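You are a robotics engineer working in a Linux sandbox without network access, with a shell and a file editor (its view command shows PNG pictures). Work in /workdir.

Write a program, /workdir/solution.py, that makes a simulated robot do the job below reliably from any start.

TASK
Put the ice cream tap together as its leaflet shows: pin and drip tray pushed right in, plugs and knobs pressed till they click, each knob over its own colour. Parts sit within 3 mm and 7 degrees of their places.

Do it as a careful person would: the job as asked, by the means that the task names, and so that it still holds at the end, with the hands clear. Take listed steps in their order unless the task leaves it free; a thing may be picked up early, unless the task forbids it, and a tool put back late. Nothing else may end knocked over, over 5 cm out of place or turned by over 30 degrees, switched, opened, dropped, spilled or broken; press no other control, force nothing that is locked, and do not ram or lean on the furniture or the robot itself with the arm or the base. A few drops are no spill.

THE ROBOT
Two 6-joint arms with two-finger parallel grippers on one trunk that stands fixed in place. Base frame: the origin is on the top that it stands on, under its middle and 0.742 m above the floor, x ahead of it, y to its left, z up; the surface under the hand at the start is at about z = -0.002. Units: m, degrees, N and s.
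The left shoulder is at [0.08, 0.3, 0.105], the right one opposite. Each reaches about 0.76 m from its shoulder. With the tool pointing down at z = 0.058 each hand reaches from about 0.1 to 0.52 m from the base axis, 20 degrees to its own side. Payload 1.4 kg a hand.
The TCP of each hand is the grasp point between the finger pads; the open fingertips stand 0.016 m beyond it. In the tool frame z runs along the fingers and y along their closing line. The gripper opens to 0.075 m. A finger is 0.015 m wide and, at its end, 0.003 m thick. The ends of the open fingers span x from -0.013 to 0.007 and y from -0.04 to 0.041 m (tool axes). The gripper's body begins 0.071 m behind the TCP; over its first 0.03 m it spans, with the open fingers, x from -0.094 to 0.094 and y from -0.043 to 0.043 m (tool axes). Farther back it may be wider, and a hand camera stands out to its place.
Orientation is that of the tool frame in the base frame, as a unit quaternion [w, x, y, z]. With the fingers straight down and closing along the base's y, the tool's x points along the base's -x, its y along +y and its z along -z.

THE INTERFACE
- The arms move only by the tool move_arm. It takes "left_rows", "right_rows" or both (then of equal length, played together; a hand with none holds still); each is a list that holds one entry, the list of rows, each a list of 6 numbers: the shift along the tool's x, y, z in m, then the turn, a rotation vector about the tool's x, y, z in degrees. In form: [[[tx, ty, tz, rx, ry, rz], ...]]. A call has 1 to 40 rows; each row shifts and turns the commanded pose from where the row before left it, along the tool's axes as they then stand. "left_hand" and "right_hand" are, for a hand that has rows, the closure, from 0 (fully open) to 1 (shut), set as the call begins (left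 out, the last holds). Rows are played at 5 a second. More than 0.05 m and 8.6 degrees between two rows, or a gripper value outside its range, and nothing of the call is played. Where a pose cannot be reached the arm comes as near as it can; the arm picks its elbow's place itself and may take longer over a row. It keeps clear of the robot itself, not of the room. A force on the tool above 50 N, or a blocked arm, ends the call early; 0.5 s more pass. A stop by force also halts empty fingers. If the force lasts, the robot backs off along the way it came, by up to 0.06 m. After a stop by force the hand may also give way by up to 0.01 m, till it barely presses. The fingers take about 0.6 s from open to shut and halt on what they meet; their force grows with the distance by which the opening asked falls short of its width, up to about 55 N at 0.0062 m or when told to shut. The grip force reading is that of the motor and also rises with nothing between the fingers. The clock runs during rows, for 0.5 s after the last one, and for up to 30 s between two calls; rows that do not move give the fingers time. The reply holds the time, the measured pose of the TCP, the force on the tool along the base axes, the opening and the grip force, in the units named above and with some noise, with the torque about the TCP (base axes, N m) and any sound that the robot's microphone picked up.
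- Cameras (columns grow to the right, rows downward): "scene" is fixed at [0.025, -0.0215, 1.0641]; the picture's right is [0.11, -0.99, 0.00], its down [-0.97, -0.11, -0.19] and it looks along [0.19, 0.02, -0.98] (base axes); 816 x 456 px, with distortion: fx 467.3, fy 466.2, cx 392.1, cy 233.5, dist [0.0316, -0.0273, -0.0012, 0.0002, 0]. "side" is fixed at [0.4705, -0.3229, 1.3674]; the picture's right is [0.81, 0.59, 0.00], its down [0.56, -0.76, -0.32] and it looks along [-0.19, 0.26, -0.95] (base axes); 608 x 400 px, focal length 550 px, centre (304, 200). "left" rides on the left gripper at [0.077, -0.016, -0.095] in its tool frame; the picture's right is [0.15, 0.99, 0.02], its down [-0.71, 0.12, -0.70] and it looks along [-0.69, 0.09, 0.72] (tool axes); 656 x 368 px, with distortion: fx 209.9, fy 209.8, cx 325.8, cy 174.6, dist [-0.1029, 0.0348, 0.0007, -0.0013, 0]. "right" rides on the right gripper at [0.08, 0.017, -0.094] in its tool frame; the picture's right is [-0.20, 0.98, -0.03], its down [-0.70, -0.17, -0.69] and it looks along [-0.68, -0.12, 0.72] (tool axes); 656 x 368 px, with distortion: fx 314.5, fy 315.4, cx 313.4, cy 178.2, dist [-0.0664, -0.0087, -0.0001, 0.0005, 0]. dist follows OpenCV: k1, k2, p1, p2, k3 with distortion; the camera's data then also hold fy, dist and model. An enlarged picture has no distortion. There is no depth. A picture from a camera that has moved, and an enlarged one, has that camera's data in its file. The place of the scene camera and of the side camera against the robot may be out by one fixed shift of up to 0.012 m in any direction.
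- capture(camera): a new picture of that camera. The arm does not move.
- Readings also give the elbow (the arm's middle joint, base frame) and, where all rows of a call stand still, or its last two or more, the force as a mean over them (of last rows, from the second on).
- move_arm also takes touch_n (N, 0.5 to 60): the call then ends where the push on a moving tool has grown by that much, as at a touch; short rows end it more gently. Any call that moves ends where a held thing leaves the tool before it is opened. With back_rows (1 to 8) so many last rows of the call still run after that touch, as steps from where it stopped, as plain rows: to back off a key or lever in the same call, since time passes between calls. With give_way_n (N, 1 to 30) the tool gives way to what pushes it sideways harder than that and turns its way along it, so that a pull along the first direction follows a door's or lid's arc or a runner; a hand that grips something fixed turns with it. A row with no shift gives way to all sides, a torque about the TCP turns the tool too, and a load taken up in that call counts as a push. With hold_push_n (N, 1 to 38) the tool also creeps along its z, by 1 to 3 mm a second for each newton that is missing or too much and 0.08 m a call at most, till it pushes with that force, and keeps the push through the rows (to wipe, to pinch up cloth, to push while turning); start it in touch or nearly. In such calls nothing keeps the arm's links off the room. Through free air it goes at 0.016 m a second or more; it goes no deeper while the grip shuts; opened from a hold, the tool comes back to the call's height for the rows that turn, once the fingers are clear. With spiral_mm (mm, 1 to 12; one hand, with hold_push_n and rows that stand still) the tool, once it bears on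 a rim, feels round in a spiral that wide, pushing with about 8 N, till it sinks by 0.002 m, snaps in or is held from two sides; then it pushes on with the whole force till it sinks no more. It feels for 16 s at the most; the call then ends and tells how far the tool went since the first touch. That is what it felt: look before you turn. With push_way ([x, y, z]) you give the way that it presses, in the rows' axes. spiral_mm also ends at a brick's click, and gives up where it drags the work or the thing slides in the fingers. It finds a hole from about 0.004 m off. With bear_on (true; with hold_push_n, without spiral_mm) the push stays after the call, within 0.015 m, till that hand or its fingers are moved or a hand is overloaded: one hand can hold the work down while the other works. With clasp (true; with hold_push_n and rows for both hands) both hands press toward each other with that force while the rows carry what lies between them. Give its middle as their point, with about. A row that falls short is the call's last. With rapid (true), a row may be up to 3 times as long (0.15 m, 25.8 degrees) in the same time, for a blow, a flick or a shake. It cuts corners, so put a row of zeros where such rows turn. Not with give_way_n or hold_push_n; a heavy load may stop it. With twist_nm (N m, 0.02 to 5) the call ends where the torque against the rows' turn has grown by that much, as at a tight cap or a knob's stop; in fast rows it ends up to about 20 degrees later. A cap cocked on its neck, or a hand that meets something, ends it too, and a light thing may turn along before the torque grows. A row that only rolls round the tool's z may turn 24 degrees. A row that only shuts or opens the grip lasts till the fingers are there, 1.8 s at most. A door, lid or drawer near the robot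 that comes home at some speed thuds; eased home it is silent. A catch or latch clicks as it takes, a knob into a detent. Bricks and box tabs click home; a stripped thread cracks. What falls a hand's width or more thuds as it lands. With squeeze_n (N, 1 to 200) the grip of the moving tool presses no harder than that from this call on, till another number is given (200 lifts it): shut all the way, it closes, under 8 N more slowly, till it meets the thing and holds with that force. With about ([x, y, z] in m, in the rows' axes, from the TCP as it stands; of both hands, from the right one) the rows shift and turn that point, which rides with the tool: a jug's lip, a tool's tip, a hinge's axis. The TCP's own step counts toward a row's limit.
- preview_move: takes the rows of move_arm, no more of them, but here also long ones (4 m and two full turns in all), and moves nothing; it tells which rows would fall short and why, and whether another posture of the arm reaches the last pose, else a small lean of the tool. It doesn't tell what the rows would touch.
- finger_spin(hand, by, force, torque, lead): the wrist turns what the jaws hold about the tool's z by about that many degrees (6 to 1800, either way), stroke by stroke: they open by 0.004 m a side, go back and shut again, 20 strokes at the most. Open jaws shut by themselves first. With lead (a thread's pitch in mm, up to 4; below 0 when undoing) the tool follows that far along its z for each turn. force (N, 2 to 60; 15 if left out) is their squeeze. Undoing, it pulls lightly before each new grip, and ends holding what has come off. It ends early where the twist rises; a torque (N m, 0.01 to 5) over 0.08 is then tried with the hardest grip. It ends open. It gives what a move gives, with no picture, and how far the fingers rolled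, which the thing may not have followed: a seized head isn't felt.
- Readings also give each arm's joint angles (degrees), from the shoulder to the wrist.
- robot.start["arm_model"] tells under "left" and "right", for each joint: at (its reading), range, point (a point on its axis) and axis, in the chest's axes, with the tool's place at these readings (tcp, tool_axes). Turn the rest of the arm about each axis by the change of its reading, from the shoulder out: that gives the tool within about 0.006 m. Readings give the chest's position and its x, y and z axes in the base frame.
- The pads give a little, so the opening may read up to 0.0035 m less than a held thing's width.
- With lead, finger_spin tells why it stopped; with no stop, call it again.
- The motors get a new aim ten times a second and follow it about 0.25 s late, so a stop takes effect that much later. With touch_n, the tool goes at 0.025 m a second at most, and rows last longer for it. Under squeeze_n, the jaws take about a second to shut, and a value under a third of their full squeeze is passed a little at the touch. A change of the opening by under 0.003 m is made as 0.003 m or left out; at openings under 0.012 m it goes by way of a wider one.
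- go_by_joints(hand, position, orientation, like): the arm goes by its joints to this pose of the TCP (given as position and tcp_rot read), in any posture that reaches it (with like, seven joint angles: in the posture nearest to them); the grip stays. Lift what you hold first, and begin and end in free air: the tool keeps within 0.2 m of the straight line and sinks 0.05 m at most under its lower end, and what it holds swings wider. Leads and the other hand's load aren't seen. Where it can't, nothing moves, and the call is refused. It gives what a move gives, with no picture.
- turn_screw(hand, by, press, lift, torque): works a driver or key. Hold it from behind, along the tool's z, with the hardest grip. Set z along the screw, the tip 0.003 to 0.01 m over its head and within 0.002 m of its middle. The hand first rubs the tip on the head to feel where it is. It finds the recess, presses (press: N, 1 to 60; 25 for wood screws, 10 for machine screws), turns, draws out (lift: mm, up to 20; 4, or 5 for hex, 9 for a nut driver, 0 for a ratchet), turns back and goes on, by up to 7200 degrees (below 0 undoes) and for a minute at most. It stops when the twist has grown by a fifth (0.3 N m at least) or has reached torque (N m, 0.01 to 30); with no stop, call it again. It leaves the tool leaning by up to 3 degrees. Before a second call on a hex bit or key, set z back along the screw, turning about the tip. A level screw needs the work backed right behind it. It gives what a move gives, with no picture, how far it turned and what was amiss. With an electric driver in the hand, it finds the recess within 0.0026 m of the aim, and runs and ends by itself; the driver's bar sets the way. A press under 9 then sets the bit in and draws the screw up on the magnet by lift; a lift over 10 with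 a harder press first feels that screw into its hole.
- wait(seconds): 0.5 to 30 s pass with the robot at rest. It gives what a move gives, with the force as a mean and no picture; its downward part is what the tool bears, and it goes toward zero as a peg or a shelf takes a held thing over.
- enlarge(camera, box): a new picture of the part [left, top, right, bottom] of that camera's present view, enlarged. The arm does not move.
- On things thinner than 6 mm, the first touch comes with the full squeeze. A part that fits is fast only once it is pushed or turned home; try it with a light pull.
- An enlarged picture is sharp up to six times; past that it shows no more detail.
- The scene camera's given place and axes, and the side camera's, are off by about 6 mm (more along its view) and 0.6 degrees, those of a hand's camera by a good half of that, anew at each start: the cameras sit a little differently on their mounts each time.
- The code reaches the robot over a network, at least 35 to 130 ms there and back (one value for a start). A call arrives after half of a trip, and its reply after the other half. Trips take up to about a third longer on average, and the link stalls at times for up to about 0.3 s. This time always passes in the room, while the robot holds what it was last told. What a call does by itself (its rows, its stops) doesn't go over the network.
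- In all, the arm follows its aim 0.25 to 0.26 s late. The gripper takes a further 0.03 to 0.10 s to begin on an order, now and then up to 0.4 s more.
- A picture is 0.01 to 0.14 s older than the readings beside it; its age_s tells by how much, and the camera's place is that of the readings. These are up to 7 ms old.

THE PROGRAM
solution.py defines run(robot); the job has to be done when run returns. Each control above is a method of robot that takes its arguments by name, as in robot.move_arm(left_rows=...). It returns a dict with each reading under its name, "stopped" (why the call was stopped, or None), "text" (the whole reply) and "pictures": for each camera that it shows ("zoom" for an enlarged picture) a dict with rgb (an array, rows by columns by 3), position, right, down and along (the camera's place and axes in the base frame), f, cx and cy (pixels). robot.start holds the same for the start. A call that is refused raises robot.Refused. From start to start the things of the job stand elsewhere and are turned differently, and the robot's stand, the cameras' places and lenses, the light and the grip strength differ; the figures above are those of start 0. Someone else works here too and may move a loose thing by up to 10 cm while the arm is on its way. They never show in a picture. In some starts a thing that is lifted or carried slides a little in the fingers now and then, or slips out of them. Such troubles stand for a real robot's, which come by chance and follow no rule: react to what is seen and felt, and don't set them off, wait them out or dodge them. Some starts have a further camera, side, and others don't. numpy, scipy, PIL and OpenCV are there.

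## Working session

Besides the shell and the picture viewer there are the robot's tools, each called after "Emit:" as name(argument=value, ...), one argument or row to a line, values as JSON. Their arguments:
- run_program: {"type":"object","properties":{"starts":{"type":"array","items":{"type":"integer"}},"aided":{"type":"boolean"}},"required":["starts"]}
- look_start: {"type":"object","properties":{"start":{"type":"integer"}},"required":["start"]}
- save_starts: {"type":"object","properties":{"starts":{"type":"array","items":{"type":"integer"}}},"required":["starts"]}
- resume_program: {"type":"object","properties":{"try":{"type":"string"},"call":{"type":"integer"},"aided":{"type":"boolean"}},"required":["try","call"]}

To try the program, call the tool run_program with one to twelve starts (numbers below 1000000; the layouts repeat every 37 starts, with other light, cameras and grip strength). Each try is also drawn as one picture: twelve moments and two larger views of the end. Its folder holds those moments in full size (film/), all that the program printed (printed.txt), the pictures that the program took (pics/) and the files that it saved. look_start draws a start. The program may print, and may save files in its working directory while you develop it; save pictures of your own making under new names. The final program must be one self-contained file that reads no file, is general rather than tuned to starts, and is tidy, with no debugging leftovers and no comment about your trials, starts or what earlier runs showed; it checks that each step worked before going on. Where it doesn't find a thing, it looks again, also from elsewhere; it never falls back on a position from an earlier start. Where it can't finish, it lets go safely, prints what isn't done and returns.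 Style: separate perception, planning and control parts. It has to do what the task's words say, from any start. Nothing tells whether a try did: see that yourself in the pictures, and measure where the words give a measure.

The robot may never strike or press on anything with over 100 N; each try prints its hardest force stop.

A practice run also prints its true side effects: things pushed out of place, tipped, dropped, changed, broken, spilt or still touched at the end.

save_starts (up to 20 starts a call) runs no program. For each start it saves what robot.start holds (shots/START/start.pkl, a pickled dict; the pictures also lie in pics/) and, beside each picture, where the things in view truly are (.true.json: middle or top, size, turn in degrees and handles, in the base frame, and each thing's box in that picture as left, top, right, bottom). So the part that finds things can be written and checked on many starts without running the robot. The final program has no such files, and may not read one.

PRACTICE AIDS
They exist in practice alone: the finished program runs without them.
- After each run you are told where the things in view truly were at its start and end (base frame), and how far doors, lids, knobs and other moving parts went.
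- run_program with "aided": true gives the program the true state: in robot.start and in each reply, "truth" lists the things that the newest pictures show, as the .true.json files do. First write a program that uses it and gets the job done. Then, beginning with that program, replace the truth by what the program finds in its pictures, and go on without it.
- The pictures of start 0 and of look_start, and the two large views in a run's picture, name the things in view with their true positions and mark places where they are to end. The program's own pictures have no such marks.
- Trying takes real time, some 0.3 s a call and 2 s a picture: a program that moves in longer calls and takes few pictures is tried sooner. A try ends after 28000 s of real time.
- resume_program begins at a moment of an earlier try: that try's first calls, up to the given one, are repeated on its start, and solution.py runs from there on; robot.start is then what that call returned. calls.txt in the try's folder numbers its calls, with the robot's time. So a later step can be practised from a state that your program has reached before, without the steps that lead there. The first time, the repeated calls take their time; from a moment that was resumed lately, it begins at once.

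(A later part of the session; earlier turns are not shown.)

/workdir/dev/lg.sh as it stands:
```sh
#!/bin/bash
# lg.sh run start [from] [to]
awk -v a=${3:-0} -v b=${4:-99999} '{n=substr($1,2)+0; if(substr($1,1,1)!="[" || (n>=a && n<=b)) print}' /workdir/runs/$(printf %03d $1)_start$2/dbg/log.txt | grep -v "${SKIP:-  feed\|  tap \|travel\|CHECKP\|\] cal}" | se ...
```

```bash
cd /workdir && cat src/j_job.py
```

```text
from i_control import *

# ======================================================================================
# Control: both arms at the job
# ======================================================================================

# Postures of the left arm that sweep the table, but for the first joint, and that joint's angles.
SWEEPS = (((-20, 14, 84, 20, 90), (12, -15, -42, -69)), ((8, -14, 84, -20, -90), (-50, -25, 0, 25, 50)))
SETBACKS, SETBACKS_IN_A_ROW = 20, 4


def box_around(points, margin):
    return np.concatenate([point + corners([-margin] * 3, [margin] * 3) for point in np.reshape(points, (-1, 3))])


def has_slipped(planned, in_hand):
    return (slip_between(planned, in_hand) > [6 * MM, 8 * DEG]).any()


class Job:
    def __init__(self, robot):
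        self.world = World(robot.start)
        self.drivers = {arm: Driver(robot, self.world, arm) for arm in self.world.arms}
        self.steps, self.surveys, self.failures, self.attempt = [], 0, 0, None

    # Getting about

    def space_for(self, arm, postures=()):
        """The space around an arm, with the other arm in it. Arms that are already close may stay so."""
        other = self.world.other(arm)
        space = Space(self.world).beside(other, [other.q, *postures], load_of(other, self.world.scale))
        space.closeness = max(0.01 - space.from_other_arm(arm, arm.q[None], load_of(arm, self.world.scale))[0], 0.0)
        return space

    def travel(self, arm, goal, width=None, ahead=(), make_way=True):
        """Takes an arm to a posture. The other arm makes way for that and for the postures ahead."""
        driver, load = self.drivers[arm], load_of(arm, self.world.scale)
        for swing in (None, 0, 40 * DEG)[:3 if make_way else 1]:
            if swing is None or self.park(self.world.other(arm), swing) or self.park(arm):
                space = self.space_for(arm)
                route = space.route(arm, arm.q, goal, arm.width if width is None else width, load)
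                if route and space.from_other_arm(arm, np.vstack(route), load).min() > 0.002 \
                        and space.from_other_arm(arm, np.vstack([goal, *ahead]), load).min() > 0.012:
                    break
        else:
            return False
        up, across, down = route
        if len(up):
            driver.follow(up + driver.band.mean(0))
        driver.renew_aim()
        driver.follow(across + driver.band.mean(0), width)
        lack = np.abs(across[-1] - arm.q).max()
        driver.aim_known &= lack < 2.2 * DEG
        if lack > 6 * DEG:
            driver.aim = arm.read
            raise Setback('the %s arm did not get where it was sent' % arm.hand)
        driver.renew_aim()
        if len(down):
            driver.follow(down + driver.lag)
        log('travel', arm.hand, [len(leg) for leg in route], (goal / DEG).round(), 'lack', ((goal - arm.q) / DEG).round(1))  # DEV
        return True

    def park(self, arm, swing=0.0):
        """Takes an arm to its place of rest, swung outward by so much."""
        goal = (PARK + swing * np.eye(6)[0]) * arm.mirror
        return norm(arm.q - goal) < 3 * DEG or self.travel(arm, goal, make_way=False)

    def park_both(self):
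        for arm in self.world.arms + self.world.arms[:1]:
            self.park(arm)

    def reach(self, arm, tools, width=None):
        """Takes an arm to the first of some tool poses, with room for the others."""
        postures = arm.joints_for(np.array(tools))[0]
        self.attempt = arm, postures[0]
        if not self.travel(arm, postures[0], width, postures[1:]):
            raise Setback('no free way for the %s arm' % arm.hand)
        return postures

    def face(self, arm, points, dislike, without=None, postures=None):
        """Takes an arm's camera to where it sees these points, clear of the other arm's postures.
        Gives the line of sight, or None."""
        world = self.world
        space = Space(world) if postures is None else self.space_for(arm, postures)
        space.closeness = 0.0
        blockers = world.blockers(without) + (world.overview.blockers[1:] if world.overview else [])
        if postures is not None:
            other = world.other(arm)
            blockers += hand_nodes(Node(other.tool_at([other.q, *postures][-1]), shapes=PALM + WRIST), other.width)
        for posture in plan_looks(space, arm, points, blockers, dislike):
            if self.travel(arm, posture, make_way=postures is None):
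                return unit(points.mean(0) - (arm.tool @ arm.mount())[:3, 3])
        return None

    # Looking the bench over

    def survey(self):
        """Finds the tap, the loose parts and what else stands about. Each time it looks from new places."""
        world, views = self.world, []
        turn = (0, 9, -9, 5, -5)[self.surveys % 5]
        for arm in world.arms:
            for rest, firsts in SWEEPS:
                for first in firsts:
                    if self.travel(arm, np.array([first + turn, *rest]) * DEG * arm.mirror, WIDE_OPEN):
                        views.append(self.drivers[arm].look())
            self.park(arm)
        if not self.surveys:
            world.learn_cameras(views)
        self.surveys += 1
        first_time = world.overview is None
        if (first_time or len(world.track_tap(views, 6 * MM, SURE)) < 3) and not world.find_tap(views):
            raise Setback('the tap is not in sight')
        close = [view for arm in world.arms for view in self.circle_tap(arm, 3 if first_time else 1)]
        if first_time:
            world.find_tap(close, moved=False)
        if len(set(world.track_tap(views * first_time + close, 6 * MM, SURE))) < 2 * first_time:
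            raise Setback('the tap is not seen by both hands')
        log('cal', world.calibration.state[:5], *[(arm.errors / Arm.SPREAD).round(1) for arm in world.arms])  # DEV
        if not world.flavours and not world.read_labels(views + close):
            raise Setback('the labels cannot be read')
        dump('survey', (world, views + close))  # DEV
        self.steps = self.steps or leaflet_steps(world.flavours)
        self.check_seats([seat for seat in self.unlocked_seats() if seat.part])
        former = world.take_stock(views + close)
        log('stock', [(part.kind.name[:5], round(part.support, 2)) for part in world.parts])  # DEV
        self.clear_doubts(former)
        self.check_seats([seat for seat in self.unlocked_seats() if not (first_time or seat.part) and world.missing(seat.kind)])
        show_map(world)  # DEV

    def circle_tap(self, arm, count):
        """Views of what is behind the tap, of its front, and of its top."""
        top = [(x, y, TOP + 2) for x in (-10, 50) for y in (-75, 75)]
        behind = [(x, y, 25) for x in (85, 115) for y in (-100, -35, 35, 100)] + [(20, y, 25) for y in (-125, 125)]
        front = [(FRONT - 3, y, TOP - 25) for y in ROWS]
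        sights, views = [], []
        for points, dip in ((behind + top, 70), (front + top, 35), (top, 50))[:count]:
            sight = self.face(arm, self.world.on_tap(points), unlike(sights, dip * DEG))
            if sight is not None:
                sights.append(sight)
                views.append(self.drivers[arm].look())
        self.park(arm)
        return views

    def inspect(self, kind, place, expected=None):
        """Looks closely, from two sides, for a part at a place."""
        world, sights, views = self.world, [], []
        points = apply(expected.frame, kind.cover * world.scale * MM) if expected else box_around(place + 0.02 * EZ, 0.015)
        for arm in sorted(world.arms, key=lambda arm: norm(arm.kinematics.base - place)):
            while len(views) < 2:
                sight = self.face(arm, points, unlike(sights, 48 * DEG), expected)
                if sight is None:
                    break
                sights.append(sight)
                views.append(self.drivers[arm].look(points, 0.022 if expected else min(kind.radius, 100) * MM))
        return world.recognise(kind, views, place, 0.02, expected) if views else None

    def clear_doubts(self, former):
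        """Inspects the parts that the wide views leave unsure. For those still missing, it inspects where
        they were before, and where the wide views show something like them."""
        world = self.world
        for part in [part for kind in STOCK for part in world.loose(kind) if part.support < 0.5]:
            seen = self.inspect(part.kind, part.middle(world.scale), part)
            world.parts = [other for other in world.parts if other is not part] + [seen] * bool(seen)
            world.draw_map()
        for kind in [kind for kind in STOCK if world.missing(kind)]:
            taken = world.explained(8 * MM)
            before = [part.middle(world.scale) * [1, 1, 0] + EZ * world.table for part in former if part.kind is kind]
            before = [place for place in before if not taken[cell_of(place)]]
            leads = [place for place in world.overview.leads(kind, taken)
                     if min(norm(place - arm.kinematics.base) for arm in world.arms) < 0.65]
            near = before[0] if before else world.calibration.tap[:3, 3]
            for place in before + sorted(leads[:8], key=lambda place: norm(place - near))[:4]:
                seen = self.inspect(kind, place) if world.missing(kind) else None
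                if seen and not world.explained(0)[cell_of(seen.middle(world.scale))]:
                    world.parts.append(seen)
                    world.draw_map()

    # Taking parts up and putting them down

    def pick(self, transfer):
        """Takes a part off the table. Gives False where it lies otherwise than the plan had it."""
        world, part, arm = self.world, transfer.part, transfer.arm
        driver, kind, planned = self.drivers[arm], part.kind, part.frame @ transfer.grasp
        points, width = apply(part.frame, kind.cover * world.scale * MM), transfer.width + 2 * transfer.margin
        peek = plan_peek(Space(world), arm, backed_off(planned, HOVER), points, width)
        self.reach(arm, [peek, backed_off(planned, HOVER), planned], width)
        seen = world.recognise(kind, [driver.look(points, 0.02)], part.middle(world.scale), 0.015, part)
        if seen is None:
            raise Setback('the %s is not where it was' % kind.name)
        part.frame = seen.frame
        tool = min(part.frame @ kind.turns @ transfer.grasp, key=lambda option: norm(option - planned))
        if norm((tool - planned)[:3, 3]) > 8 * MM or norm(twist_between(planned, tool)[3:]) > 14 * DEG \
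                or arm.joints_for(tool)[1] < 0:
            return False
        driver.glide(backed_off(tool, HOVER), 0.06)
        driver.settle(backed_off(tool, HOVER), 3 * MM)
        way = unit((tool - backed_off(tool, HOVER))[:3, 3])
        if driver.feed(backed_off(tool, HOVER), way, HOVER * np.array([0.3, 0.6, 0.85, 1])) < HOVER - 5 * MM:
            raise Setback('the fingers meet something over the %s' % kind.name)
        miss = driver.settle(tool, 1.3 * MM, tries=3)
        driver.grip(0.0)
        log('picked', kind.name, 'miss %.1f width %.1f' % (miss / MM, arm.width / MM))  # DEV
        if not -5 * MM < arm.width - transfer.width < 3.5 * MM:
            driver.grip(max(width, arm.width + 8 * MM))
            raise Setback('the fingers missed the %s' % kind.name)
        in_hand = inverse(arm.tool) @ part.frame
        between_pads = (tool @ PINCH)[:3, 3] if kind is TRAY else part.middle(world.scale)
        part.in_hand, arm.held = squared(shift(-EY * apply(inverse(arm.tool), between_pads)[1]) @ in_hand), part
        driver.glide(backed_off(tool, HOVER), 0.025)
        self.check_grip(arm)
        if not self.watch_hand(arm):
            raise Setback('the %s is not seen in the fingers' % kind.name)
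        return True

    def watch_hand(self, arm):
        return self.world.watch_held([self.drivers[arm].look(arm.held.skin(self.world.scale), 0.02)], 0.3)

    def has_lost(self, arm):
        return arm.width < min(arm.held.kind.width / 4, 3) * MM

    def check_grip(self, arm):
        if self.has_lost(arm):
            raise Setback('the %s has slipped out of the fingers' % arm.held.kind.name)

    def let_go(self, arm, margin):
        driver, part = self.drivers[arm], arm.held
        driver.relax()
        part.in_hand, arm.held = None, None
        driver.grip(arm.width + (2 * margin + 1.5) * MM)
        driver.glide(backed_off(arm.tool, 0.02), 0.008)

    def put_down(self, arm, frames):
        """Puts the held part on the table, in whichever of these poses is easiest."""
        world, driver, part = self.world, self.drivers[arm], arm.held
        for _ in range(3):
            planned, tool = part.in_hand, plan_put_down(world, arm, np.array(frames))
            if tool is None:
                raise Setback('the %s cannot be put down as it is held' % part.kind.name)
            self.reach(arm, [backed_off(tool, HOVER), tool])
            self.check_grip(arm)
            self.watch_hand(arm)
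            if not has_slipped(planned, part.in_hand):
                tool = tool @ planned @ inverse(part.in_hand)
                break
        above = shift(8 * MM * EZ) @ tool
        driver.glide(above, 0.012)
        driver.settle(above, 1.5 * MM)
        driver.feed(above, -EZ, np.array([3, 6, 8, 9]) * MM, 6)
        self.let_go(arm, 10)

    # Seating

    def post_witness(self, arm, postures, points, part):
        """Brings the other arm's camera to where it sees these points from another side. Gives the arms
        that can look."""
        other = self.world.other(arm)
        own_sight = unit(points.mean(0) - (arm.tool_at(postures[-1]) @ arm.mount())[:3, 3])
        return [arm] + [other] * (self.face(other, points, unlike([own_sight], 30 * DEG), part, postures) is not None)

    def views_of(self, lookers, points):
        """Views of some points and of the nearest part of the tap's top; the calibration learns from them."""
        middle = apply(inverse(self.world.calibration.tap), points.mean(0)) / MM
        points = np.vstack([points, self.world.on_tap(np.clip(middle, (HINGE_X, -70, TOP), (PLUG_X, 70, TOP)))])
        views = [self.drivers[arm].look(points, 0.04) for arm in lookers]
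        self.world.calibration.loosen_tap(0.15 * MM)
        stand = [Node(self.world.calibration.tap, shapes=STAND, scale=self.world.scale, traced=middle[2] < TOP / 2)]
        if not self.world.track_tap(views, 4 * MM, 0.38, stand) and len(views) != 1:
            raise Setback('the tap is not where it was')
        return views

    def insert(self, arm, seat):
        """Takes the held part into its seat as far as the fingers can, and lets go."""
        world, driver, part = self.world, self.drivers[arm], arm.held
        size, planned = world.scale * MM, plan_seating(world, arm, seat)
        if planned is None:
            raise Setback('the %s cannot be seated as it is held' % part.kind.name)
        part.in_hand = planned

        def tool_at(short):
            lift = seat.lift * MM + 6 * MM * (short >= seat.entry + 8 and not seat.way[2])
            return shift(EZ * lift) @ world.seat_frame(seat, short) @ inverse(part.in_hand)

        def shown():
            return np.vstack([part.skin(world.scale), mouth])

        def observe(slack):
            self.check_grip(arm)
            seen = world.watch_held(self.views_of(lookers, shown()), slack)
            log('offset', np.array(world.offset(seat, part)) / [1, 1, DEG])  # DEV
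            return seen

        def go_to(short, tolerance):
            if has_slipped(planned, part.in_hand) or arm.joints_for(tool_at(short))[1] < -DEG:
                raise Slipped('the %s keeps slipping in the fingers' % part.kind.name)
            driver.glide(tool_at(short), 0.007)
            miss = driver.settle(tool_at(short), tolerance, apply(part.in_hand, seat.lead * size), world.way(seat))
            log('settled %.1f' % (miss / MM))  # DEV

        def line_up(short):
            if world.offset(seat, part)[0] > seat.entry + 8 and not seat.way[2]:
                go_to(max(world.offset(seat, part)[0], seat.entry + 12), 2 * MM)
                go_to(seat.entry + 8, 3 * MM)
            for _ in range(4):
                go_to(short, 0.8 * MM)
                if not observe(0.3):
                    raise Setback('the %s is not seen in the fingers' % part.kind.name)
                if world.offset(seat, part)[1] < max(1.5, 1.7 * seat.lift):
                    return

        def back_out():
            depth = seat.entry + 8 - world.offset(seat, part)[0]
            driver.glide(shift(-world.way(seat) * max(depth, 1) * size) @ arm.tool, 0.006, False)

        def leave():
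            part.seat, seat.part, seat.clicked = seat, part, driver.clicks > 0
            self.let_go(arm, 6)

        postures = self.reach(arm, [tool_at(short) for short in (seat.entry + STANDOFF, seat.release, seat.entry)])
        mouth = apply(world.seat_frame(seat, seat.entry + 2), seat.lead * size)
        near = part.kind.cover[np.linalg.norm(part.kind.cover - seat.lead, axis=1) < 45]
        points = np.vstack([apply(world.seat_frame(seat, seat.entry + 3), near * size), [mouth] * 5])
        lookers = self.post_witness(arm, postures, points, part)
        if not observe(1):
            raise Setback('the %s is not seen in the fingers' % part.kind.name)
        start = seat.entry + 4
        length = start - seat.release + 0.5
        marks = [mark for mark in (2, 4, 6, 8.5, 11.5, 15, *range(19, 200, 5)) if mark < length - 1] + [length] * 2
        sideways, bias = seat.sideways @ world.calibration.tap[:3, :3].T, np.zeros(2)
        try:
            for aside in np.array([0, 2.5, -2.5, 5, -5]) * MM * (part.kind is TRAY):
                line_up(start)
                driver.clicks, line = 0, shift((bias + [aside, 0]) @ sideways) @ tool_at(start)
                driver.feed(line, world.way(seat), np.array(marks) * size, sideways=sideways)
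                driver.relax()
                observe(0.3)
                short, beside, turned = world.offset(seat, part)
                if short < seat.caught and beside < 8.5 and turned < 12 * DEG:
                    break
                miss = apply(part.frame, seat.lead * size) - apply(world.seat_frame(seat), seat.lead * size)
                bias = bias / 2 - np.clip(sideways @ miss / 2, -MM, MM)
                back_out()
                observe(0.6)
            else:
                raise Setback('the %s does not go in' % part.kind.name)
        except Setback:
            with contextlib.suppress(Setback):
                back_out()
            if world.offset(seat, part)[0] < seat.entry - 2:
                leave()
            raise
        leave()
        self.judge(seat, self.views_of(lookers, shown()))

    def deliver(self, arm, seat):
        for _ in range(2):
            with contextlib.suppress(Slipped):
                self.insert(arm, seat)
            if not arm.held:
                return
        self.insert(arm, seat)

    def judge(self, seat, views):
        """Notes whether the part in a seat is home. Tells whether it was seen."""
        seen = self.world.watch_seated(seat, views)
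        if seen:
            short, beside, turned = self.world.offset(seat, seat.part)
            in_line = beside < 3.2 + seat.lift + 0.03 * norm(seat.lead - seat.tail) and turned < 7 * DEG
            near = in_line and short < (2.5 if seat.clicked or seat.done else 1.5)
            seat.done = near and (seat.clicked or not seat.clicks)
        return seen

    def check_seats(self, seats):
        """Looks which of these seats hold a part, and whether it is home."""
        world, lookers, sights = self.world, [], []
        covers = [apply(world.seat_frame(seat), seat.kind.cover * world.scale * MM) for seat in seats]
        for arm in world.arms if seats else []:
            sight = self.face(arm, np.vstack(covers), unlike(sights, 40 * DEG), postures=[] if lookers else None)
            if sight is not None:
                lookers, sights = lookers + [arm], sights + [sight]
        for seat, cover in zip(seats, covers):
            views = self.views_of(lookers, cover)
            done = seat.done  # DEV
            world.parts = [part for part in world.parts if part is not seat.part]
            seat.part = seat.part or Part(seat.kind, world.seat_frame(seat, min(seat.entry, 60)))
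            if self.judge(seat, views):
                seat.part.seat = seat
                world.parts.append(seat.part)
            else:
                seat.part, seat.done = None, False
            log('checked', seat.kind.name, done, seat.done, bool(seat.part))  # DEV

    def push_home(self, seat):
        """Pushes a part with shut fingers till it is home, and has clicked where it should."""
        world, part = self.world, seat.part
        size, way = world.scale * MM, world.way(seat)

        def tail():
            return apply(part.frame, seat.tail * size)

        planned, short = tail(), max(world.offset(seat, part)[0], 0)
        arm, touch, width = plan_push(world, part, planned, way, short * size)
        if arm is None:
            raise Setback('there is no room to push the %s' % part.kind.name)
        driver = self.drivers[arm]
        postures = self.reach(arm, [shift(way * ahead) @ touch for ahead in (-0.015, short * size + 0.035, -0.015)], width)
        lookers = self.post_witness(arm, postures, box_around(planned + way * (short * size + 0.005), 0.008), part)
        for force in (30, 38, 42, 0) if seat.clicks else (12, 25, 40, 0) if way[2] else (6, 9, 9, 0):
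            if not self.judge(seat, self.views_of(lookers, part.skin(world.scale))):
                raise Setback('the %s is not seen in its seat' % part.kind.name)
            short = world.offset(seat, part)[0]
            if seat.done:
                return
            if not force:
                raise Setback('the %s does not go home' % part.kind.name)
            start = shift(tail() - planned - way * 0.005) @ touch
            driver.glide(start, 0.006)
            driver.settle(start, 1.0 * MM, way=way)
            free, driver.clicks = arm.force, 0
            driver.feed(start, way, np.arange(3, short + 12, 3) * MM, 4)
            for push in np.linspace(0, force, math.ceil(force / 6) + 1)[1:]:
                if driver.clicks:
                    break
                reached = (arm.tool - start)[:3, 3] @ way
                driver.bear(arm.joints_for(shift(way * reached) @ start)[0] + driver.band.mean(0), way * push)
                log('  press', push, arm.force - free, ((arm.tool - start)[:3, 3] / MM).round(1), (twist_between(start, arm.tool)[3:] / DEG).round(1))  # DEV
            seat.clicked |= driver.clicks > 0 or (force > 40 and short < 1.2)
            driver.relax()
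            driver.glide(shift(-way * 0.016) @ arm.tool, 0.009)

    def fill(self, seats):
        """Fills one of these seats, the one farthest from where its parts lie."""
        world = self.world
        lying = [part.frame[:3, 3] for seat in seats for part in world.loose(seat.kind)]
        seats = sorted(seats, key=lambda seat: -sum(norm(world.on_tap(seat.place) - place) for place in lying))
        seats = [seat for seat in seats if world.loose(seat.kind)]
        if not seats:
            raise Setback('a part is not in sight')
        seats = [seat for seat in seats if seat.kind is seats[0].kind]
        for attempt in range(7):
            transfers = plan_transfers(world, seats, 2.5 + 0.5 * attempt)
            if not transfers:
                break
            transfer = min(transfers, key=lambda option: seats.index(option.seat))
            log('transfer', transfer.part.kind.name, transfer.seat.place, transfer.arm.hand, round(transfer.cost, 1), 'lean', round(math.atan2(-transfer.grasp[2, 0], -transfer.grasp[2, 2]) / DEG), transfer.stopover and (len(transfer.stopover), transfer.stopover[0][:3, 3], transfer.width, transfer.margin))  # DEV
            if not self.pick(transfer):
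                continue
            if transfer.stopover is None:
                return self.deliver(transfer.arm, transfer.seat)
            self.put_down(transfer.arm, transfer.stopover)
        raise Setback('the %s cannot be brought to its seat' % seats[0].kind.name)

    # The whole job

    def begin(self):
        for arm, driver in self.drivers.items():
            raised = pose(tool_axes(0, 15 * DEG), arm.read[:3, 3] + [-0.085, 0, 0.07])
            driver.send([blend(arm.read, raised, share) for share in (0.2, 0.5, 0.8, 1)])
            driver.follow([PARK * arm.mirror])

    def clear_hands(self):
        """Puts down what the hands still hold, and parks them."""
        world = self.world
        for arm, driver in self.drivers.items():
            driver.relax()
            if arm.held and self.has_lost(arm):
                world.drop(arm)
            if arm.held:
                self.put_down(arm, [frame for frame, _ in stopovers(world, Space(world), arm.held.kind)])
        self.park_both()

    def unlocked_seats(self):
        """The seats of the step in hand, and those of the levers while no pin holds them."""
        for before, step in zip([[]] + self.steps, self.steps):
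            if not all(seat.done for seat in step):
                return [seat for seat in before * (step[0].kind is PIN) + step if not (seat.clicks and seat.done)]
        return []

    def assemble(self):
        for step in self.steps:
            while not all(seat.done for seat in step):
                checkpoint(self)  # DEV
                count, waiting = sum(seat.done for seat in step), [seat for seat in step if seat.part and not seat.done]
                if waiting:
                    self.push_home(waiting[0])
                else:
                    self.fill([seat for seat in step if not seat.part])
                if step[0].kind is LEVER and all(seat.done for seat in step):
                    self.check_seats(step)
                    if not all(seat.done for seat in step):
                        raise Setback('a lever has shifted')
                if sum(seat.done for seat in step) > count:
                    self.failures, self.world.mishaps = 0, []

    def note_setback(self, setback):
        log('SETBACK', setback)  # DEV
        print('Setback:', setback)
        self.world.mishaps += [self.attempt] * bool(self.attempt)
        self.failures, self.attempt = self.failures + 1, None

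    def finish(self):
        """Leaves the hands empty and clear, and tells what is not done."""
        for _ in range(4):
            try:
                self.clear_hands()
                break
            except Setback as setback:
                self.note_setback(setback)
        for arm, driver in self.drivers.items():
            with contextlib.suppress(Setback):
                if arm.held:
                    height = arm.held.skin(self.world.scale)[:, 2].min() - self.world.table
                    driver.feed(arm.tool, -EZ, np.arange(0, max(height, 0) + 5 * MM, 4 * MM), 6)
                    self.let_go(arm, 10)
                    self.park(arm)
        undone = [seat.kind.name for step in self.steps for seat in step if not seat.done] if self.steps else ['all steps']
        log('FINISH', undone)  # DEV
        print('Not done: ' + ', '.join(undone) if undone else 'The tap is put together.')

    def work(self):
        for count in range(SETBACKS):
            try:
                if count or self.surveys:
                    self.clear_hands()
                else:
                    self.begin()
                self.survey()
                self.assemble()
                break
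            except Setback as setback:
                self.note_setback(setback)
            if self.failures >= SETBACKS_IN_A_ROW:
                break
        self.finish()


def run(robot):
    Job(robot).work()
```

```bash
cd /workdir && SKIP="  tap \|CHECKP\|\] cal" W=200 dev/lg.sh 25 53 680 720; sed -n 700,712p runs/025_start53/dbg/calls.txt | cut -c1-400
```

```text
[680 992s] !! move_arm {'head pan, tilt': [6.6, 64.4]}
[681 997s] !! move_arm {'head pan, tilt': [6.6, 64.4]}
[681 997s] feed 7.9 reached 9.1 push -1.2 behind 3.9 STIR [0.3 -1.6 0.5 0. 0.6 0.3]
[682 998s] !! move_arm {'head pan, tilt': [6.6, 64.4]}
[682 998s] feed 9.8 reached 10.4 push -1.2 behind 3.3 [0.2 -0.3 0.3 -0. 0.2 0.2]
[683 999s] !! move_arm {'head pan, tilt': [6.6, 64.4]}
[683 999s] feed 9.8 reached 9.7 push -1.4 behind 3.3 [0.1 -0. 0.1 -0. 0.1 0.2]
[684 1000s] !! move_arm {'head pan, tilt': [6.6, 64.4]}
[685 1000s] held 0.46 44 [-0. 0. 0. 0. -0. 0.] [57. 57. 40. -13. -23. -33. -25.]
[685 1000s] offset [2.711 1.27 0.25 ]
[686 1002s] !! move_arm {'head pan, tilt': [6.6, 64.4]}
[687 1004s] !! move_arm {'head pan, tilt': [6.6, 64.4]}
[688 1005s] !! move_arm {'head pan, tilt': [6.6, 64.4]}
[689 1006s] !! move_arm {'head pan, tilt': [6.6, 64.4]}
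[690 1007s] !! move_arm {'head pan, tilt': [6.6, 64.4]}
[691 1007s] seated 0.41 55 [0.946 0.173 0.24 ]
[692 1010s] !! move_arm {'head pan, tilt': [6.6, 64.4]}
[693 1017s] !! move_arm {'head pan, tilt': [6.6, 64.4]}
[693 1017s] travel left [6, 1, 0] [25. -25. 0. 75. 0. 0.] lack [0.2 -0.7 1.3 -0.7 0.1 -0.6]
[694 1020s] !! move_arm {'head pan, tilt': [6.6, 64.4]}
[695 1022s] !! move_arm {'head pan, tilt': [6.6, 64.4]}
[695 1022s] travel right [0, 1, 1] [41. 1. -8. 70. -3. 8.] lack [-0.2 -0.6 0.8 -0.3 -0.1 -0.1]
[696 1026s] !! move_arm {'head pan, tilt': [6.6, 64.4]}
[696 1026s] travel left [0, 1, 0] [-34. -15. 4. 61. -37. -4.] lack [-0.1 0.5 0.8 -0.8 -0.5 0. ]
[698 1026s] seated 0.66 80 [0.887 0.707 0.504]
[699 1028s] !! move_arm {'head pan, tilt': [6.6, 64.4]}
[700 1028s] !! move_arm {'head pan, tilt': [6.6, 64.4]}
[701 1029s] !! move_arm {'head pan, tilt': [6.6, 64.4]}
[701 1029s] feed 3.0 reached 1.1 push -3.4 behind 0.1 [0.2 0.3 -0.1 -0.1 -0.3 -0.2]
[702 1030s] !! move_arm {'head pan, tilt': [6.6, 64.4]}
[702 1030s] feed 6.0 reached 4.9 push -1.8 behind 0.6 [-0.5 -0.2 0.2 0.3 -0.2 -0. ]
[703 1031s] !! move_arm {'head pan, tilt': [6.6, 64.4]}
[703 1031s] feed 9.0 reached 4.9 push 1.7 behind 4.5 [-0.7 -0.5 0.3 0.1 -0.5 -0. ]
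[704 1032s] !! move_arm {'head pan, tilt': [6.6, 64.4]}
[704 1032s] feed 12.0 reached 5.5 push 1.8 behind 3.9 [-1.1 -0.4 0.5 -0.2 -1.7 0. ]
[705 1034s] !! move_arm {'head pan, tilt': [6.6, 64.4]}
[705 1034s] press 6.0 [-3.6 -3.5 0.7] [-1. -1.2 -5.8] [0.1 -0.3 -0.2]
[706 1035s] !! move_arm {'head pan, tilt': [6.6, 64.4]}
[706 1035s] press 12.0 [-3.6 -1.7 6.7] [-2.5 -2.4 -7.1] [0.2 0.5 -0.2]
[707 1037s] !! move_arm {'stopped': 'stopped in row 4 (right hand): the force on the tool passed its limit at 50 N (the readings are from after the stop); the commanded pose is now the measured one', 
[707 1037s] SETBACK the right arm was stopped: stopped in row 4 (right hand): the force on the tool passed its limit at 50 N (the readings are from after the stop); the commanded pose is now the measu
[708 1038s] !! move_arm {'head pan, tilt': [6.6, 64.4], 'stops so far': '1, the hardest at 50 N'}
[709 1039s] !! move_arm {'head pan, tilt': [6.6, 64.4], 'stops so far': '1, the hardest at 50 N'}
[710 1043s] !! move_arm {'head pan, tilt': [6.6, 64.4], 'stops so far': '1, the hardest at 50 N'}
[710 1043s] travel left [0, 1, 0] [25. -25. 0. 75. 0. 0.] lack [-0.7 -0.3 0.9 -0. 1. 0.2]
[711 1044s] !! move_arm {'head pan, tilt': [6.6, 64.4], 'stops so far': '1, the hardest at 50 N'}
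[712 1045s] !! go_by_joints {'head pan, tilt': [6.6, 64.4], 'stops so far': '1, the hardest at 50 N'}
[712 1045s] renewed True [0.24 0.16 -0.36 -0.43 -0.36 0.28]
[713 1048s] !! move_arm {'head pan, tilt': [6.6, 64.4], 'stops so far': '1, the hardest at 50 N'}
[713 1048s] travel right [2, 1, 0] [-25. -25. 0. 75. -0. -0.] lack [-0.7 -0.5 0.8 0.3 0.5 -0.7]
[714 1053s] !! move_arm {'head pan, tilt': [6.6, 64.4], 'stops so far': '1, the hardest at 50 N'}
[714 1053s] travel left [0, 1, 0] [21. -20. 14. 84. 20. 90.] lack [-1.5 0.6 1.3 0.5 0.9 -0.1]
[716 1056s] !! move_arm {'head pan, tilt': [6.6, 64.4], 'stops so far': '1, the hardest at 50 N'}
[716 1056s] travel left [0, 1, 0] [-6. -20. 14. 84. 20. 90.] lack [-0.5 0.7 0.8 -0.3 0.2 0.1]
[718 1058s] !! move_arm {'head pan, tilt': [6.6, 64.4], 'stops so far': '1, the hardest at 50 N'}
[718 1058s] travel left [0, 1, 0] [-33. -20. 14. 84. 20. 90.] lack [-0.7 0.8 0.7 -0.6 0.2 0.4]
[720 1061s] !! move_arm {'head pan, tilt': [6.6, 64.4], 'stops so far': '1, the hardest at 50 N'}
[720 1061s] travel left [0, 1, 0] [-60. -20. 14. 84. 20. 90.] lack [0.3 0.4 0.9 -1. -0.4 1.1]
700 move_arm t: 1028.4 | left_position: [0.2342, 0.0621, 0.2882] | left_tcp_rot: [0.222, 0.338, 0.829, -0.386] | left_force: [-0.3, 0.7, 1.6] | left_torque: [0.04, 0.02, 0.05] | left_width: 0.0362 | left_finger_force: 0.0 | left_joint angles: [33.6, -15.7, 0.0, 92.9, 61.6, 53.3, 3.6] | left_elbow: [0.017, 0.3282, 0.359] | right_position: [0.3138, -0.0862, 0.2109] | right_tcp_rot: [0.224, -0.27, 0.
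701 move_arm t: 1029.4 | left_position: [0.2342, 0.0621, 0.2882] | left_tcp_rot: [0.222, 0.338, 0.829, -0.386] | left_force: [0.3, 0.8, 1.9] | left_torque: [0.06, 0.03, 0.05] | left_width: 0.0362 | left_finger_force: 0.1 | left_joint angles: [33.6, -15.7, 0.0, 92.9, 61.6, 53.3, 3.6] | left_elbow: [0.017, 0.3282, 0.359] | right_position: [0.3133, -0.0853, 0.2101] | right_tcp_rot: [0.223, -0.272, 0.
702 move_arm t: 1030.3 | left_position: [0.2342, 0.0621, 0.2882] | left_tcp_rot: [0.222, 0.338, 0.829, -0.386] | left_force: [-0.5, 0.0, 1.3] | left_torque: [0.03, 0.03, 0.01] | left_width: 0.0362 | left_finger_force: 0.0 | left_joint angles: [33.6, -15.7, 0.0, 92.9, 61.6, 53.3, 3.6] | left_elbow: [0.017, 0.3282, 0.359] | right_position: [0.3141, -0.0853, 0.2062] | right_tcp_rot: [0.224, -0.27, 0.
703 move_arm t: 1031.3 | left_position: [0.2342, 0.0621, 0.2882] | left_tcp_rot: [0.222, 0.338, 0.829, -0.386] | left_force: [0.8, 0.0, 0.5] | left_torque: [0.02, 0.01, 0.03] | left_width: 0.0362 | left_finger_force: 0.1 | left_joint angles: [33.6, -15.7, 0.0, 92.9, 61.6, 53.3, 3.6] | left_elbow: [0.017, 0.3282, 0.359] | right_position: [0.3145, -0.0853, 0.2063] | right_tcp_rot: [0.226, -0.271, 0.
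704 move_arm t: 1032.2 | left_position: [0.2342, 0.0621, 0.2882] | left_tcp_rot: [0.222, 0.338, 0.829, -0.386] | left_force: [0.1, 1.0, 1.0] | left_torque: [0.07, 0.02, 0.04] | left_width: 0.0362 | left_finger_force: 0.0 | left_joint angles: [33.6, -15.7, 0.0, 92.9, 61.6, 53.3, 3.6] | left_elbow: [0.017, 0.3282, 0.359] | right_position: [0.3149, -0.0851, 0.2059] | right_tcp_rot: [0.235, -0.27, 0.9
705 move_arm t: 1033.6 | left_position: [0.2342, 0.0621, 0.2882] | left_tcp_rot: [0.222, 0.338, 0.829, -0.386] | left_force: [0.7, 0.6, 1.3] | left_torque: [0.06, 0.0, 0.06] | left_width: 0.0362 | left_finger_force: 0.1 | left_joint angles: [33.6, -15.7, 0.0, 92.9, 61.6, 53.3, 3.6] | left_elbow: [0.017, 0.3282, 0.359] | right_position: [0.3127, -0.0866, 0.2053] | right_tcp_rot: [0.223, -0.272, 0.9
706 move_arm t: 1035.0 | left_position: [0.2342, 0.0621, 0.2882] | left_tcp_rot: [0.222, 0.338, 0.829, -0.386] | left_force: [-1.2, 0.3, 2.0] | left_torque: [0.03, 0.02, 0.03] | left_width: 0.0362 | left_finger_force: 0.0 | left_joint angles: [33.6, -15.7, 0.0, 92.9, 61.6, 53.3, 3.6] | left_elbow: [0.017, 0.3282, 0.359] | right_position: [0.3109, -0.0877, 0.2039] | right_tcp_rot: [0.217, -0.272, 0
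707 move_arm t: 1036.8 | left_position: [0.2345, 0.0624, 0.2883] | left_tcp_rot: [0.224, 0.337, 0.829, -0.385] | left_force: [-0.2, 0.6, 0.6] | left_torque: [0.01, 0.03, -0.03] | left_width: 0.0362 | left_finger_force: 0.0 | left_joint angles: [33.6, -15.7, 0.0, 92.8, 61.6, 53.3, 3.5] | left_elbow: [0.017, 0.3282, 0.359] | right_position: [0.3146, -0.0861, 0.2055] | right_tcp_rot: [0.226, -0.271, 
708 move_arm t: 1037.7 | left_position: [0.2341, 0.0636, 0.2885] | left_tcp_rot: [0.222, 0.336, 0.831, -0.384] | left_force: [-0.2, 0.2, -1.3] | left_torque: [-0.03, 0.04, -0.03] | left_width: 0.0362 | left_finger_force: 0.1 | left_joint angles: [33.4, -15.6, 0.0, 92.6, 62.1, 53.3, 3.4] | left_elbow: [0.017, 0.3282, 0.359] | right_position: [0.3135, -0.087, 0.2053] | right_tcp_rot: [0.223, -0.271,
709 move_arm t: 1038.7 | left_position: [0.2341, 0.0636, 0.2885] | left_tcp_rot: [0.222, 0.336, 0.831, -0.384] | left_force: [0.0, 0.0, -2.4] | left_torque: [-0.01, 0.0, 0.03] | left_width: 0.0362 | left_finger_force: 0.1 | left_joint angles: [33.4, -15.6, 0.0, 92.6, 62.1, 53.3, 3.4] | left_elbow: [0.017, 0.3282, 0.359] | right_position: [0.3126, -0.0867, 0.205] | right_tcp_rot: [0.223, -0.272, 0.
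710 move_arm t: 1042.8 | left_position: [0.2662, 0.396, 0.2938] | left_tcp_rot: [0.34, -0.207, 0.915, 0.069] | left_force: [0.4, -0.7, -2.5] | left_torque: [-0.04, -0.06, 0.0] | left_width: 0.0362 | left_finger_force: 0.2 | left_joint angles: [-25.7, -24.7, 0.0, 89.1, 75.0, 89.0, 0.2] | left_elbow: [-0.0209, 0.2611, 0.345] | right_position: [0.3126, -0.0867, 0.205] | right_tcp_rot: [0.223, -0.272,
711 move_arm t: 1044.2 | left_position: [0.2662, 0.396, 0.2938] | left_tcp_rot: [0.34, -0.207, 0.915, 0.069] | left_force: [0.5, -1.5, -2.8] | left_torque: [-0.02, -0.03, 0.0] | left_width: 0.0362 | left_finger_force: 0.1 | left_joint angles: [-25.7, -24.7, 0.0, 89.1, 75.0, 89.0, 0.2] | left_elbow: [-0.0209, 0.2611, 0.345] | right_position: [0.3072, -0.0899, 0.2308] | right_tcp_rot: [0.213, -0.275
712 go_by_joints t: 1045.0 | left_position: [0.2662, 0.396, 0.2938] | left_tcp_rot: [0.34, -0.207, 0.915, 0.069] | left_force: [0.0, 0.0, -2.3] | left_torque: [-0.01, -0.05, -0.04] | left_width: 0.0362 | left_finger_force: 0.1 | left_joint angles: [-25.7, -24.7, 0.0, 89.1, 75.0, 89.0, 0.2] | left_elbow: [-0.0209, 0.2611, 0.345] | right_position: [0.3092, -0.0882, 0.2346] | right_tcp_rot: [0.22, -0
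```

```bash
cd /workdir && SKIP="CHECKP\|travel" W=200 dev/lg.sh 25 81 0 70; SKIP="CHECKP\|travel" W=200 dev/lg.sh 25 81 405 430; ls runs/025_start81/dbg | grep -E "^04[12]|^00[56]"
```

```text
[42 78s] tap left 0.2 431 [-123.3 -278. -152.7 27. 21.8 -86. ]
[42 78s] tap left 0.17 425 [-131.2 -246.9 -164.1 29.7 24.9 -85.9]
[42 78s] tap left 0.19 428 [-101.9 -276.6 -168.2 29.2 17.9 -86.7]
[42 78s] tap left 0.17 427 [-106.9 -290.8 -162.9 27.1 15.7 -88.1]
[42 78s] tap left 0.17 431 [-132.2 -302.3 -140.5 23.3 18. -88.4]
[42 78s] tap left 0.17 439 [-148.8 -301.4 -126.6 21.8 22.3 -87. ]
[42 78s] tap left 0.2 439 [-135.1 -274.2 -143.5 26.3 25.5 -84.6]
[42 78s] tap left 0.19 431 [-129.1 -221.8 -168.7 32.5 27.9 -84.8]
[42 78s] tap left 0.15 428 [-99.3 -221.9 -186.4 35. 23. -85.7]
[42 78s] tap left 0.17 425 [-81.2 -269.4 -186.3 32. 15.3 -86.8]
[42 78s] tap left 0.16 420 [-91.3 -290.6 -174.3 28.8 12.6 -88.7]
[42 78s] tap left 0.15 414 [-106.1 -313.6 -151.4 24.5 11.2 -90.2]
[42 78s] tap left 0.17 424 [-146. -312.3 -131.9 20.7 15.7 -90.6]
[42 78s] tap left 0.15 433 [-157. -313.9 -119.9 19.2 18.6 -89.9]
[42 78s] tap left 0.18 441 [-170.1 -309.6 -111.5 18.2 23.5 -87.8]
[42 78s] tap left 0.2 440 [-156.9 -276. -131.9 23.8 28.4 -84.5]
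[42 78s] tap left 0.18 437 [-133.5 -262.6 -148.1 27.8 27.5 -83.3]
[42 78s] tap right 0.73 530 [-341. -318.8 -45.2 -4.1 1.9 -8.8]
[42 78s] tap right 0.69 350 [445.6 -37.6 58.5 3.3 2.3 -8.7]
[56 120s] tap left 0.22 398 [19.3 11. 8.5 -0.9 -0.5 0. ]
[56 120s] tap left 0.2 405 [33. 20.1 16.3 1.1 -3.9 -0.1]
[56 120s] tap left 0.22 404 [26.2 0.5 20.3 -2.9 -2.6 -3.6]
[56 120s] tap left 0.28 398 [19.8 -16.9 14.2 -7. -1.1 -3.9]
[56 120s] tap left 0.31 392 [-7.3 -8. 8.9 -4.9 5.7 0.9]
[56 120s] tap left 0.3 396 [-8.8 5.6 5.3 -1.7 6. 2.5]
[56 120s] tap left 0.21 398 [9.6 31.1 7.5 3.8 1.8 5.3]
[56 120s] tap left 0.19 412 [43.1 35.4 19. 4.4 -6.2 1.9]
[56 120s] tap left 0.2 403 [58.4 16.7 20.9 0.6 -9.2 -2.2]
[56 120s] tap left 0.19 400 [33.1 -3.7 23.5 -3.9 -4. -5.3]
[56 120s] tap left 0.28 397 [21.9 -26.4 15.6 -9. -1.7 -5.4]
[56 120s] tap left 0.29 393 [-2.7 -18.7 13.2 -7.5 4.2 -2.8]
[56 120s] tap left 0.33 393 [-5.4 -8.4 6.3 -4.9 5.3 0.9]
[56 120s] tap left 0.3 394 [-15.4 -8.8 13.4 -5. 7.5 1.7]
[56 120s] tap left 0.27 396 [-17. 22.6 10. 2.3 7.4 5.5]
[56 120s] tap left 0.25 402 [1.4 41.6 5.7 6.5 3.5 6.3]
[56 120s] tap left 0.23 400 [28.7 58. 10.7 9.5 -3. 6.2]
[56 120s] tap left 0.29 388 [-43.2 7.3 41.8 0.1 7.8 -1.2]
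[56 120s] tap left 0.31 388 [-43.7 6.1 44.3 -0. 6.7 1.4]
[56 120s] tap left 0.31 362 [-42.8 21.1 47. 4.4 7.4 -0. ]
[56 120s] tap left 0.28 366 [-38.6 15.2 41.5 2.2 6.4 -2.7]
[56 120s] tap left 0.24 421 [-40.1 3.6 43.9 -0.8 6.6 -3.4]
[56 120s] tap left 0.19 452 [-42. -5. 42.9 -3. 7.2 -2.2]
[56 120s] tap left 0.23 426 [-45. -4.7 43.4 -2.8 7. 2.3]
[56 120s] tap left 0.24 363 [-52.7 13.3 46.1 3.2 7.9 7.5]
[56 120s] tap left 0.22 360 [-45.8 23.9 49.9 6. 6.5 4.5]
[56 120s] tap left 0.25 356 [-40. 36. 48.7 8.9 6.7 -0.7]
[56 120s] tap left 0.31 357 [-28.9 34.3 54.2 9. 4.4 -5.2]
[56 120s] tap left 0.23 361 [-31. 17.1 47.3 3.2 5.3 -7.9]
[56 120s] tap left 0.22 423 [-35.7 3. 40.4 -1.6 6.5 -7.8]
[56 120s] tap left 0.23 457 [-41.4 -9.8 42.8 -4.4 7.5 -6.5]
[56 120s] tap left 0.26 463 [-46.4 -16.3 38. -6.7 8.2 0.1]
[56 120s] tap left 0.26 471 [-44.2 -24. 41.6 -8.1 6.2 3.7]
[56 120s] tap left 0.21 429 [-51.9 -8.3 42.7 -3.2 8. 7.1]
[56 120s] tap left 0.2 347 [-8.4 6.4 72.9 -0.3 0.6 -0.2]
[56 120s] tap left 0.26 264 [-9.9 23.5 83.4 4.5 -0.2 1.6]
[56 120s] tap left 0.17 299 [-1. 19.2 76.1 3.8 -0.5 -3.3]
[56 120s] tap left 0.19 348 [-2. 4.6 71.2 -0.3 -0.2 -4.2]
[56 120s] tap left 0.23 405 [-8.8 -8.5 67. -4.3 0.8 -0.5]
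[56 120s] tap left 0.23 404 [-10.5 -3.1 64.6 -3.3 0.6 2.8]
[56 120s] tap left 0.24 354 [-15.5 1.9 69.6 -1.7 0.8 5.5]
[56 120s] tap left 0.3 258 [-13.1 36.4 85.8 7.2 -0.3 4.5]
[56 120s] tap left 0.22 256 [-1.4 40.5 90.9 9.8 -0.7 -2.5]
[56 120s] tap left 0.2 261 [-0.2 23.2 84. 4.3 -0.9 -4. ]
[56 120s] tap left 0.16 322 [-0.6 12.4 70.7 2. 0.2 -6.2]
[56 120s] tap left 0.21 402 [-0.9 -7.8 66.6 -3.5 -0.1 -5.7]
[56 120s] tap left 0.32 417 [-11.1 -28. 69.6 -9.4 0.9 -1. ]
[56 120s] tap left 0.32 422 [-14. -27.8 68.3 -9.6 1.3 1.5]
[56 120s] tap left 0.24 416 [-16.9 -14.7 63.5 -6.4 1.4 5.8]
[56 120s] tap left 0.25 353 [-16.8 2.3 70.3 -1.6 0.9 6.2]
[56 120s] tap left 0.26 265 [-21. 18.2 78.9 2.1 0.4 9.4]
[56 120s] tap right 0.65 359 [-1.8 -3.9 -1.7 -0.5 -0.3 -0. ]
[56 120s] tap right 0.72 512 [-3.4 -2.8 -3.4 -0.6 0.4 -0.4]
[56 120s] tap right 0.73 503 [-1.6 -2.5 -0.8 -0.4 -0.7 -0.2]
[56 120s] tap left 0.15 94 [-0.2 -0.4 -0. 0. -0.3 -0.3]
[56 120s] tap left 0.22 422 [-1.3 -1.8 -2.4 -0.3 -0.2 -0.3]
[56 120s] tap left 0.19 404 [0.3 -0.6 0.4 0.6 -0.1 -1. ]
[56 120s] tap left 0.17 264 [0.4 2.7 -4.4 -0.3 0.5 0.3]
[56 120s] tap right 0.77 72 [0.6 0. -0.5 0.2 -0.1 -0.1]
[56 120s] tap right 0.73 530 [-0.3 0.5 -0.1 0.1 0. -0.1]
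[56 120s] tap right 0.75 370 [-0.5 -0.5 -0.3 -0.3 -0. -0. ]
[56 120s] tap right 0.7 297 [1.5 -1.6 -0.4 -0.1 -0.2 0.5]
[56 120s] tap right 0.69 349 [-0.2 -0.8 -0.2 -0.1 0.2 0.1]
[56 120s] tap right 0.7 79 [0. 0.4 -1.8 -0.2 0.4 0.2]
[56 120s] tap left 0.23 439 [-5.2 1.6 1.1 0.5 1.1 -0.7]
[56 120s] tap left 0.2 458 [0.6 -2.1 -1.2 -0.7 0.2 0.4]
[56 120s] tap left 0.18 397 [-3.3 -1.5 -2.4 -0.8 0.4 1.2]
[56 120s] tap right 0.65 360 [-0. -0.6 0.3 -0.3 0. 0.1]
[56 120s] tap right 0.72 512 [-0. -0.4 -0.3 -0.1 0. -0.2]
[56 120s] tap right 0.72 503 [-0.2 -0.4 -0.5 -0.1 -0.2 0.1]
[56 120s] SETBACK the tap is not seen by both hands
[405 677s] transfer plug [40. -55. 92.3] left 5.1 lean 80 None
[409 686s] recognise plug 0.59 0.1 [0.215 0.104 0.011] (0.59, ([-0.1, 1. , -1.9, 5.2, -0. , -0.6]))
[411 689s] feed 12.0 reached 11.1 push 1.5 behind 2.1 [-0.3 -0.8 -0. -0.4 -0.5 0. ]
[412 690s] feed 24.0 reached 25.9 push 1.9 behind 1.4 [0.6 0.3 0. 0. 0.1 -0. ]
[413 691s] feed 34.0 reached 35.0 push 1.8 behind 0.9 [0.6 -1.5 0. 0.1 0.2 -0. ]
[414 692s] feed 40.0 reached 40.0 push 4.2 behind 1.0 [1.1 -0.1 0. 0.2 0.1 0.1]
[415 694s] picked plug miss 1.1 width 23.1
[418 696s] held 0.62 87 [0.8 0.1 0.1 -0.1 0.9 0.4] [42. 43.]
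[424 709s] tap left 0.1 88 [0.2 0.2 -0. -0.2 0. 0.2]
[424 709s] tap right 0.55 230 [0. -1.1 -0.4 0.1 0.2 -0.1]
[424 709s] tap left 0.1 82 [3.6 0.4 -0.1 -1. -0.2 0.3]
[424 709s] tap left 0.41 58 [2.6 6.3 0.6 0.2 -0.2 -0.2]
[424 709s] tap left 0.16 75 [-3. 4.2 0.2 -1.7 0.2 0.6]
[424 709s] tap left 0.11 85 [-5.8 -0.3 0. -0.1 -0.3 -0. ]
[424 709s] tap left 0.1 92 [-2.6 -3.2 -2.1 -0.3 -0. 0.3]
[424 709s] tap left 0.08 102 [0.8 -3.6 -2.1 -0.6 -0.2 -0.1]
[424 709s] twin plug -13 -60
[424 709s] held 0.27 97 [1.6 -0.2 -0.7 0. -1.8 -0.1] [-18. -13. -23. -45. -33. -20. -26.]
[424 709s] offset [38.603 1.032 0.06 ]
[424 709s] SETBACK the plug is not seen in the fingers
[429 723s] held 0.65 87 [0.1 0.1 0.1 0.1 -0.3 -0.8] [41. 46.]
0418_held.jpg
0418_watch_held.pkl
0424_held.jpg
0424_watch_held.pkl
0429_held.jpg
0429_watch_held.pkl
```

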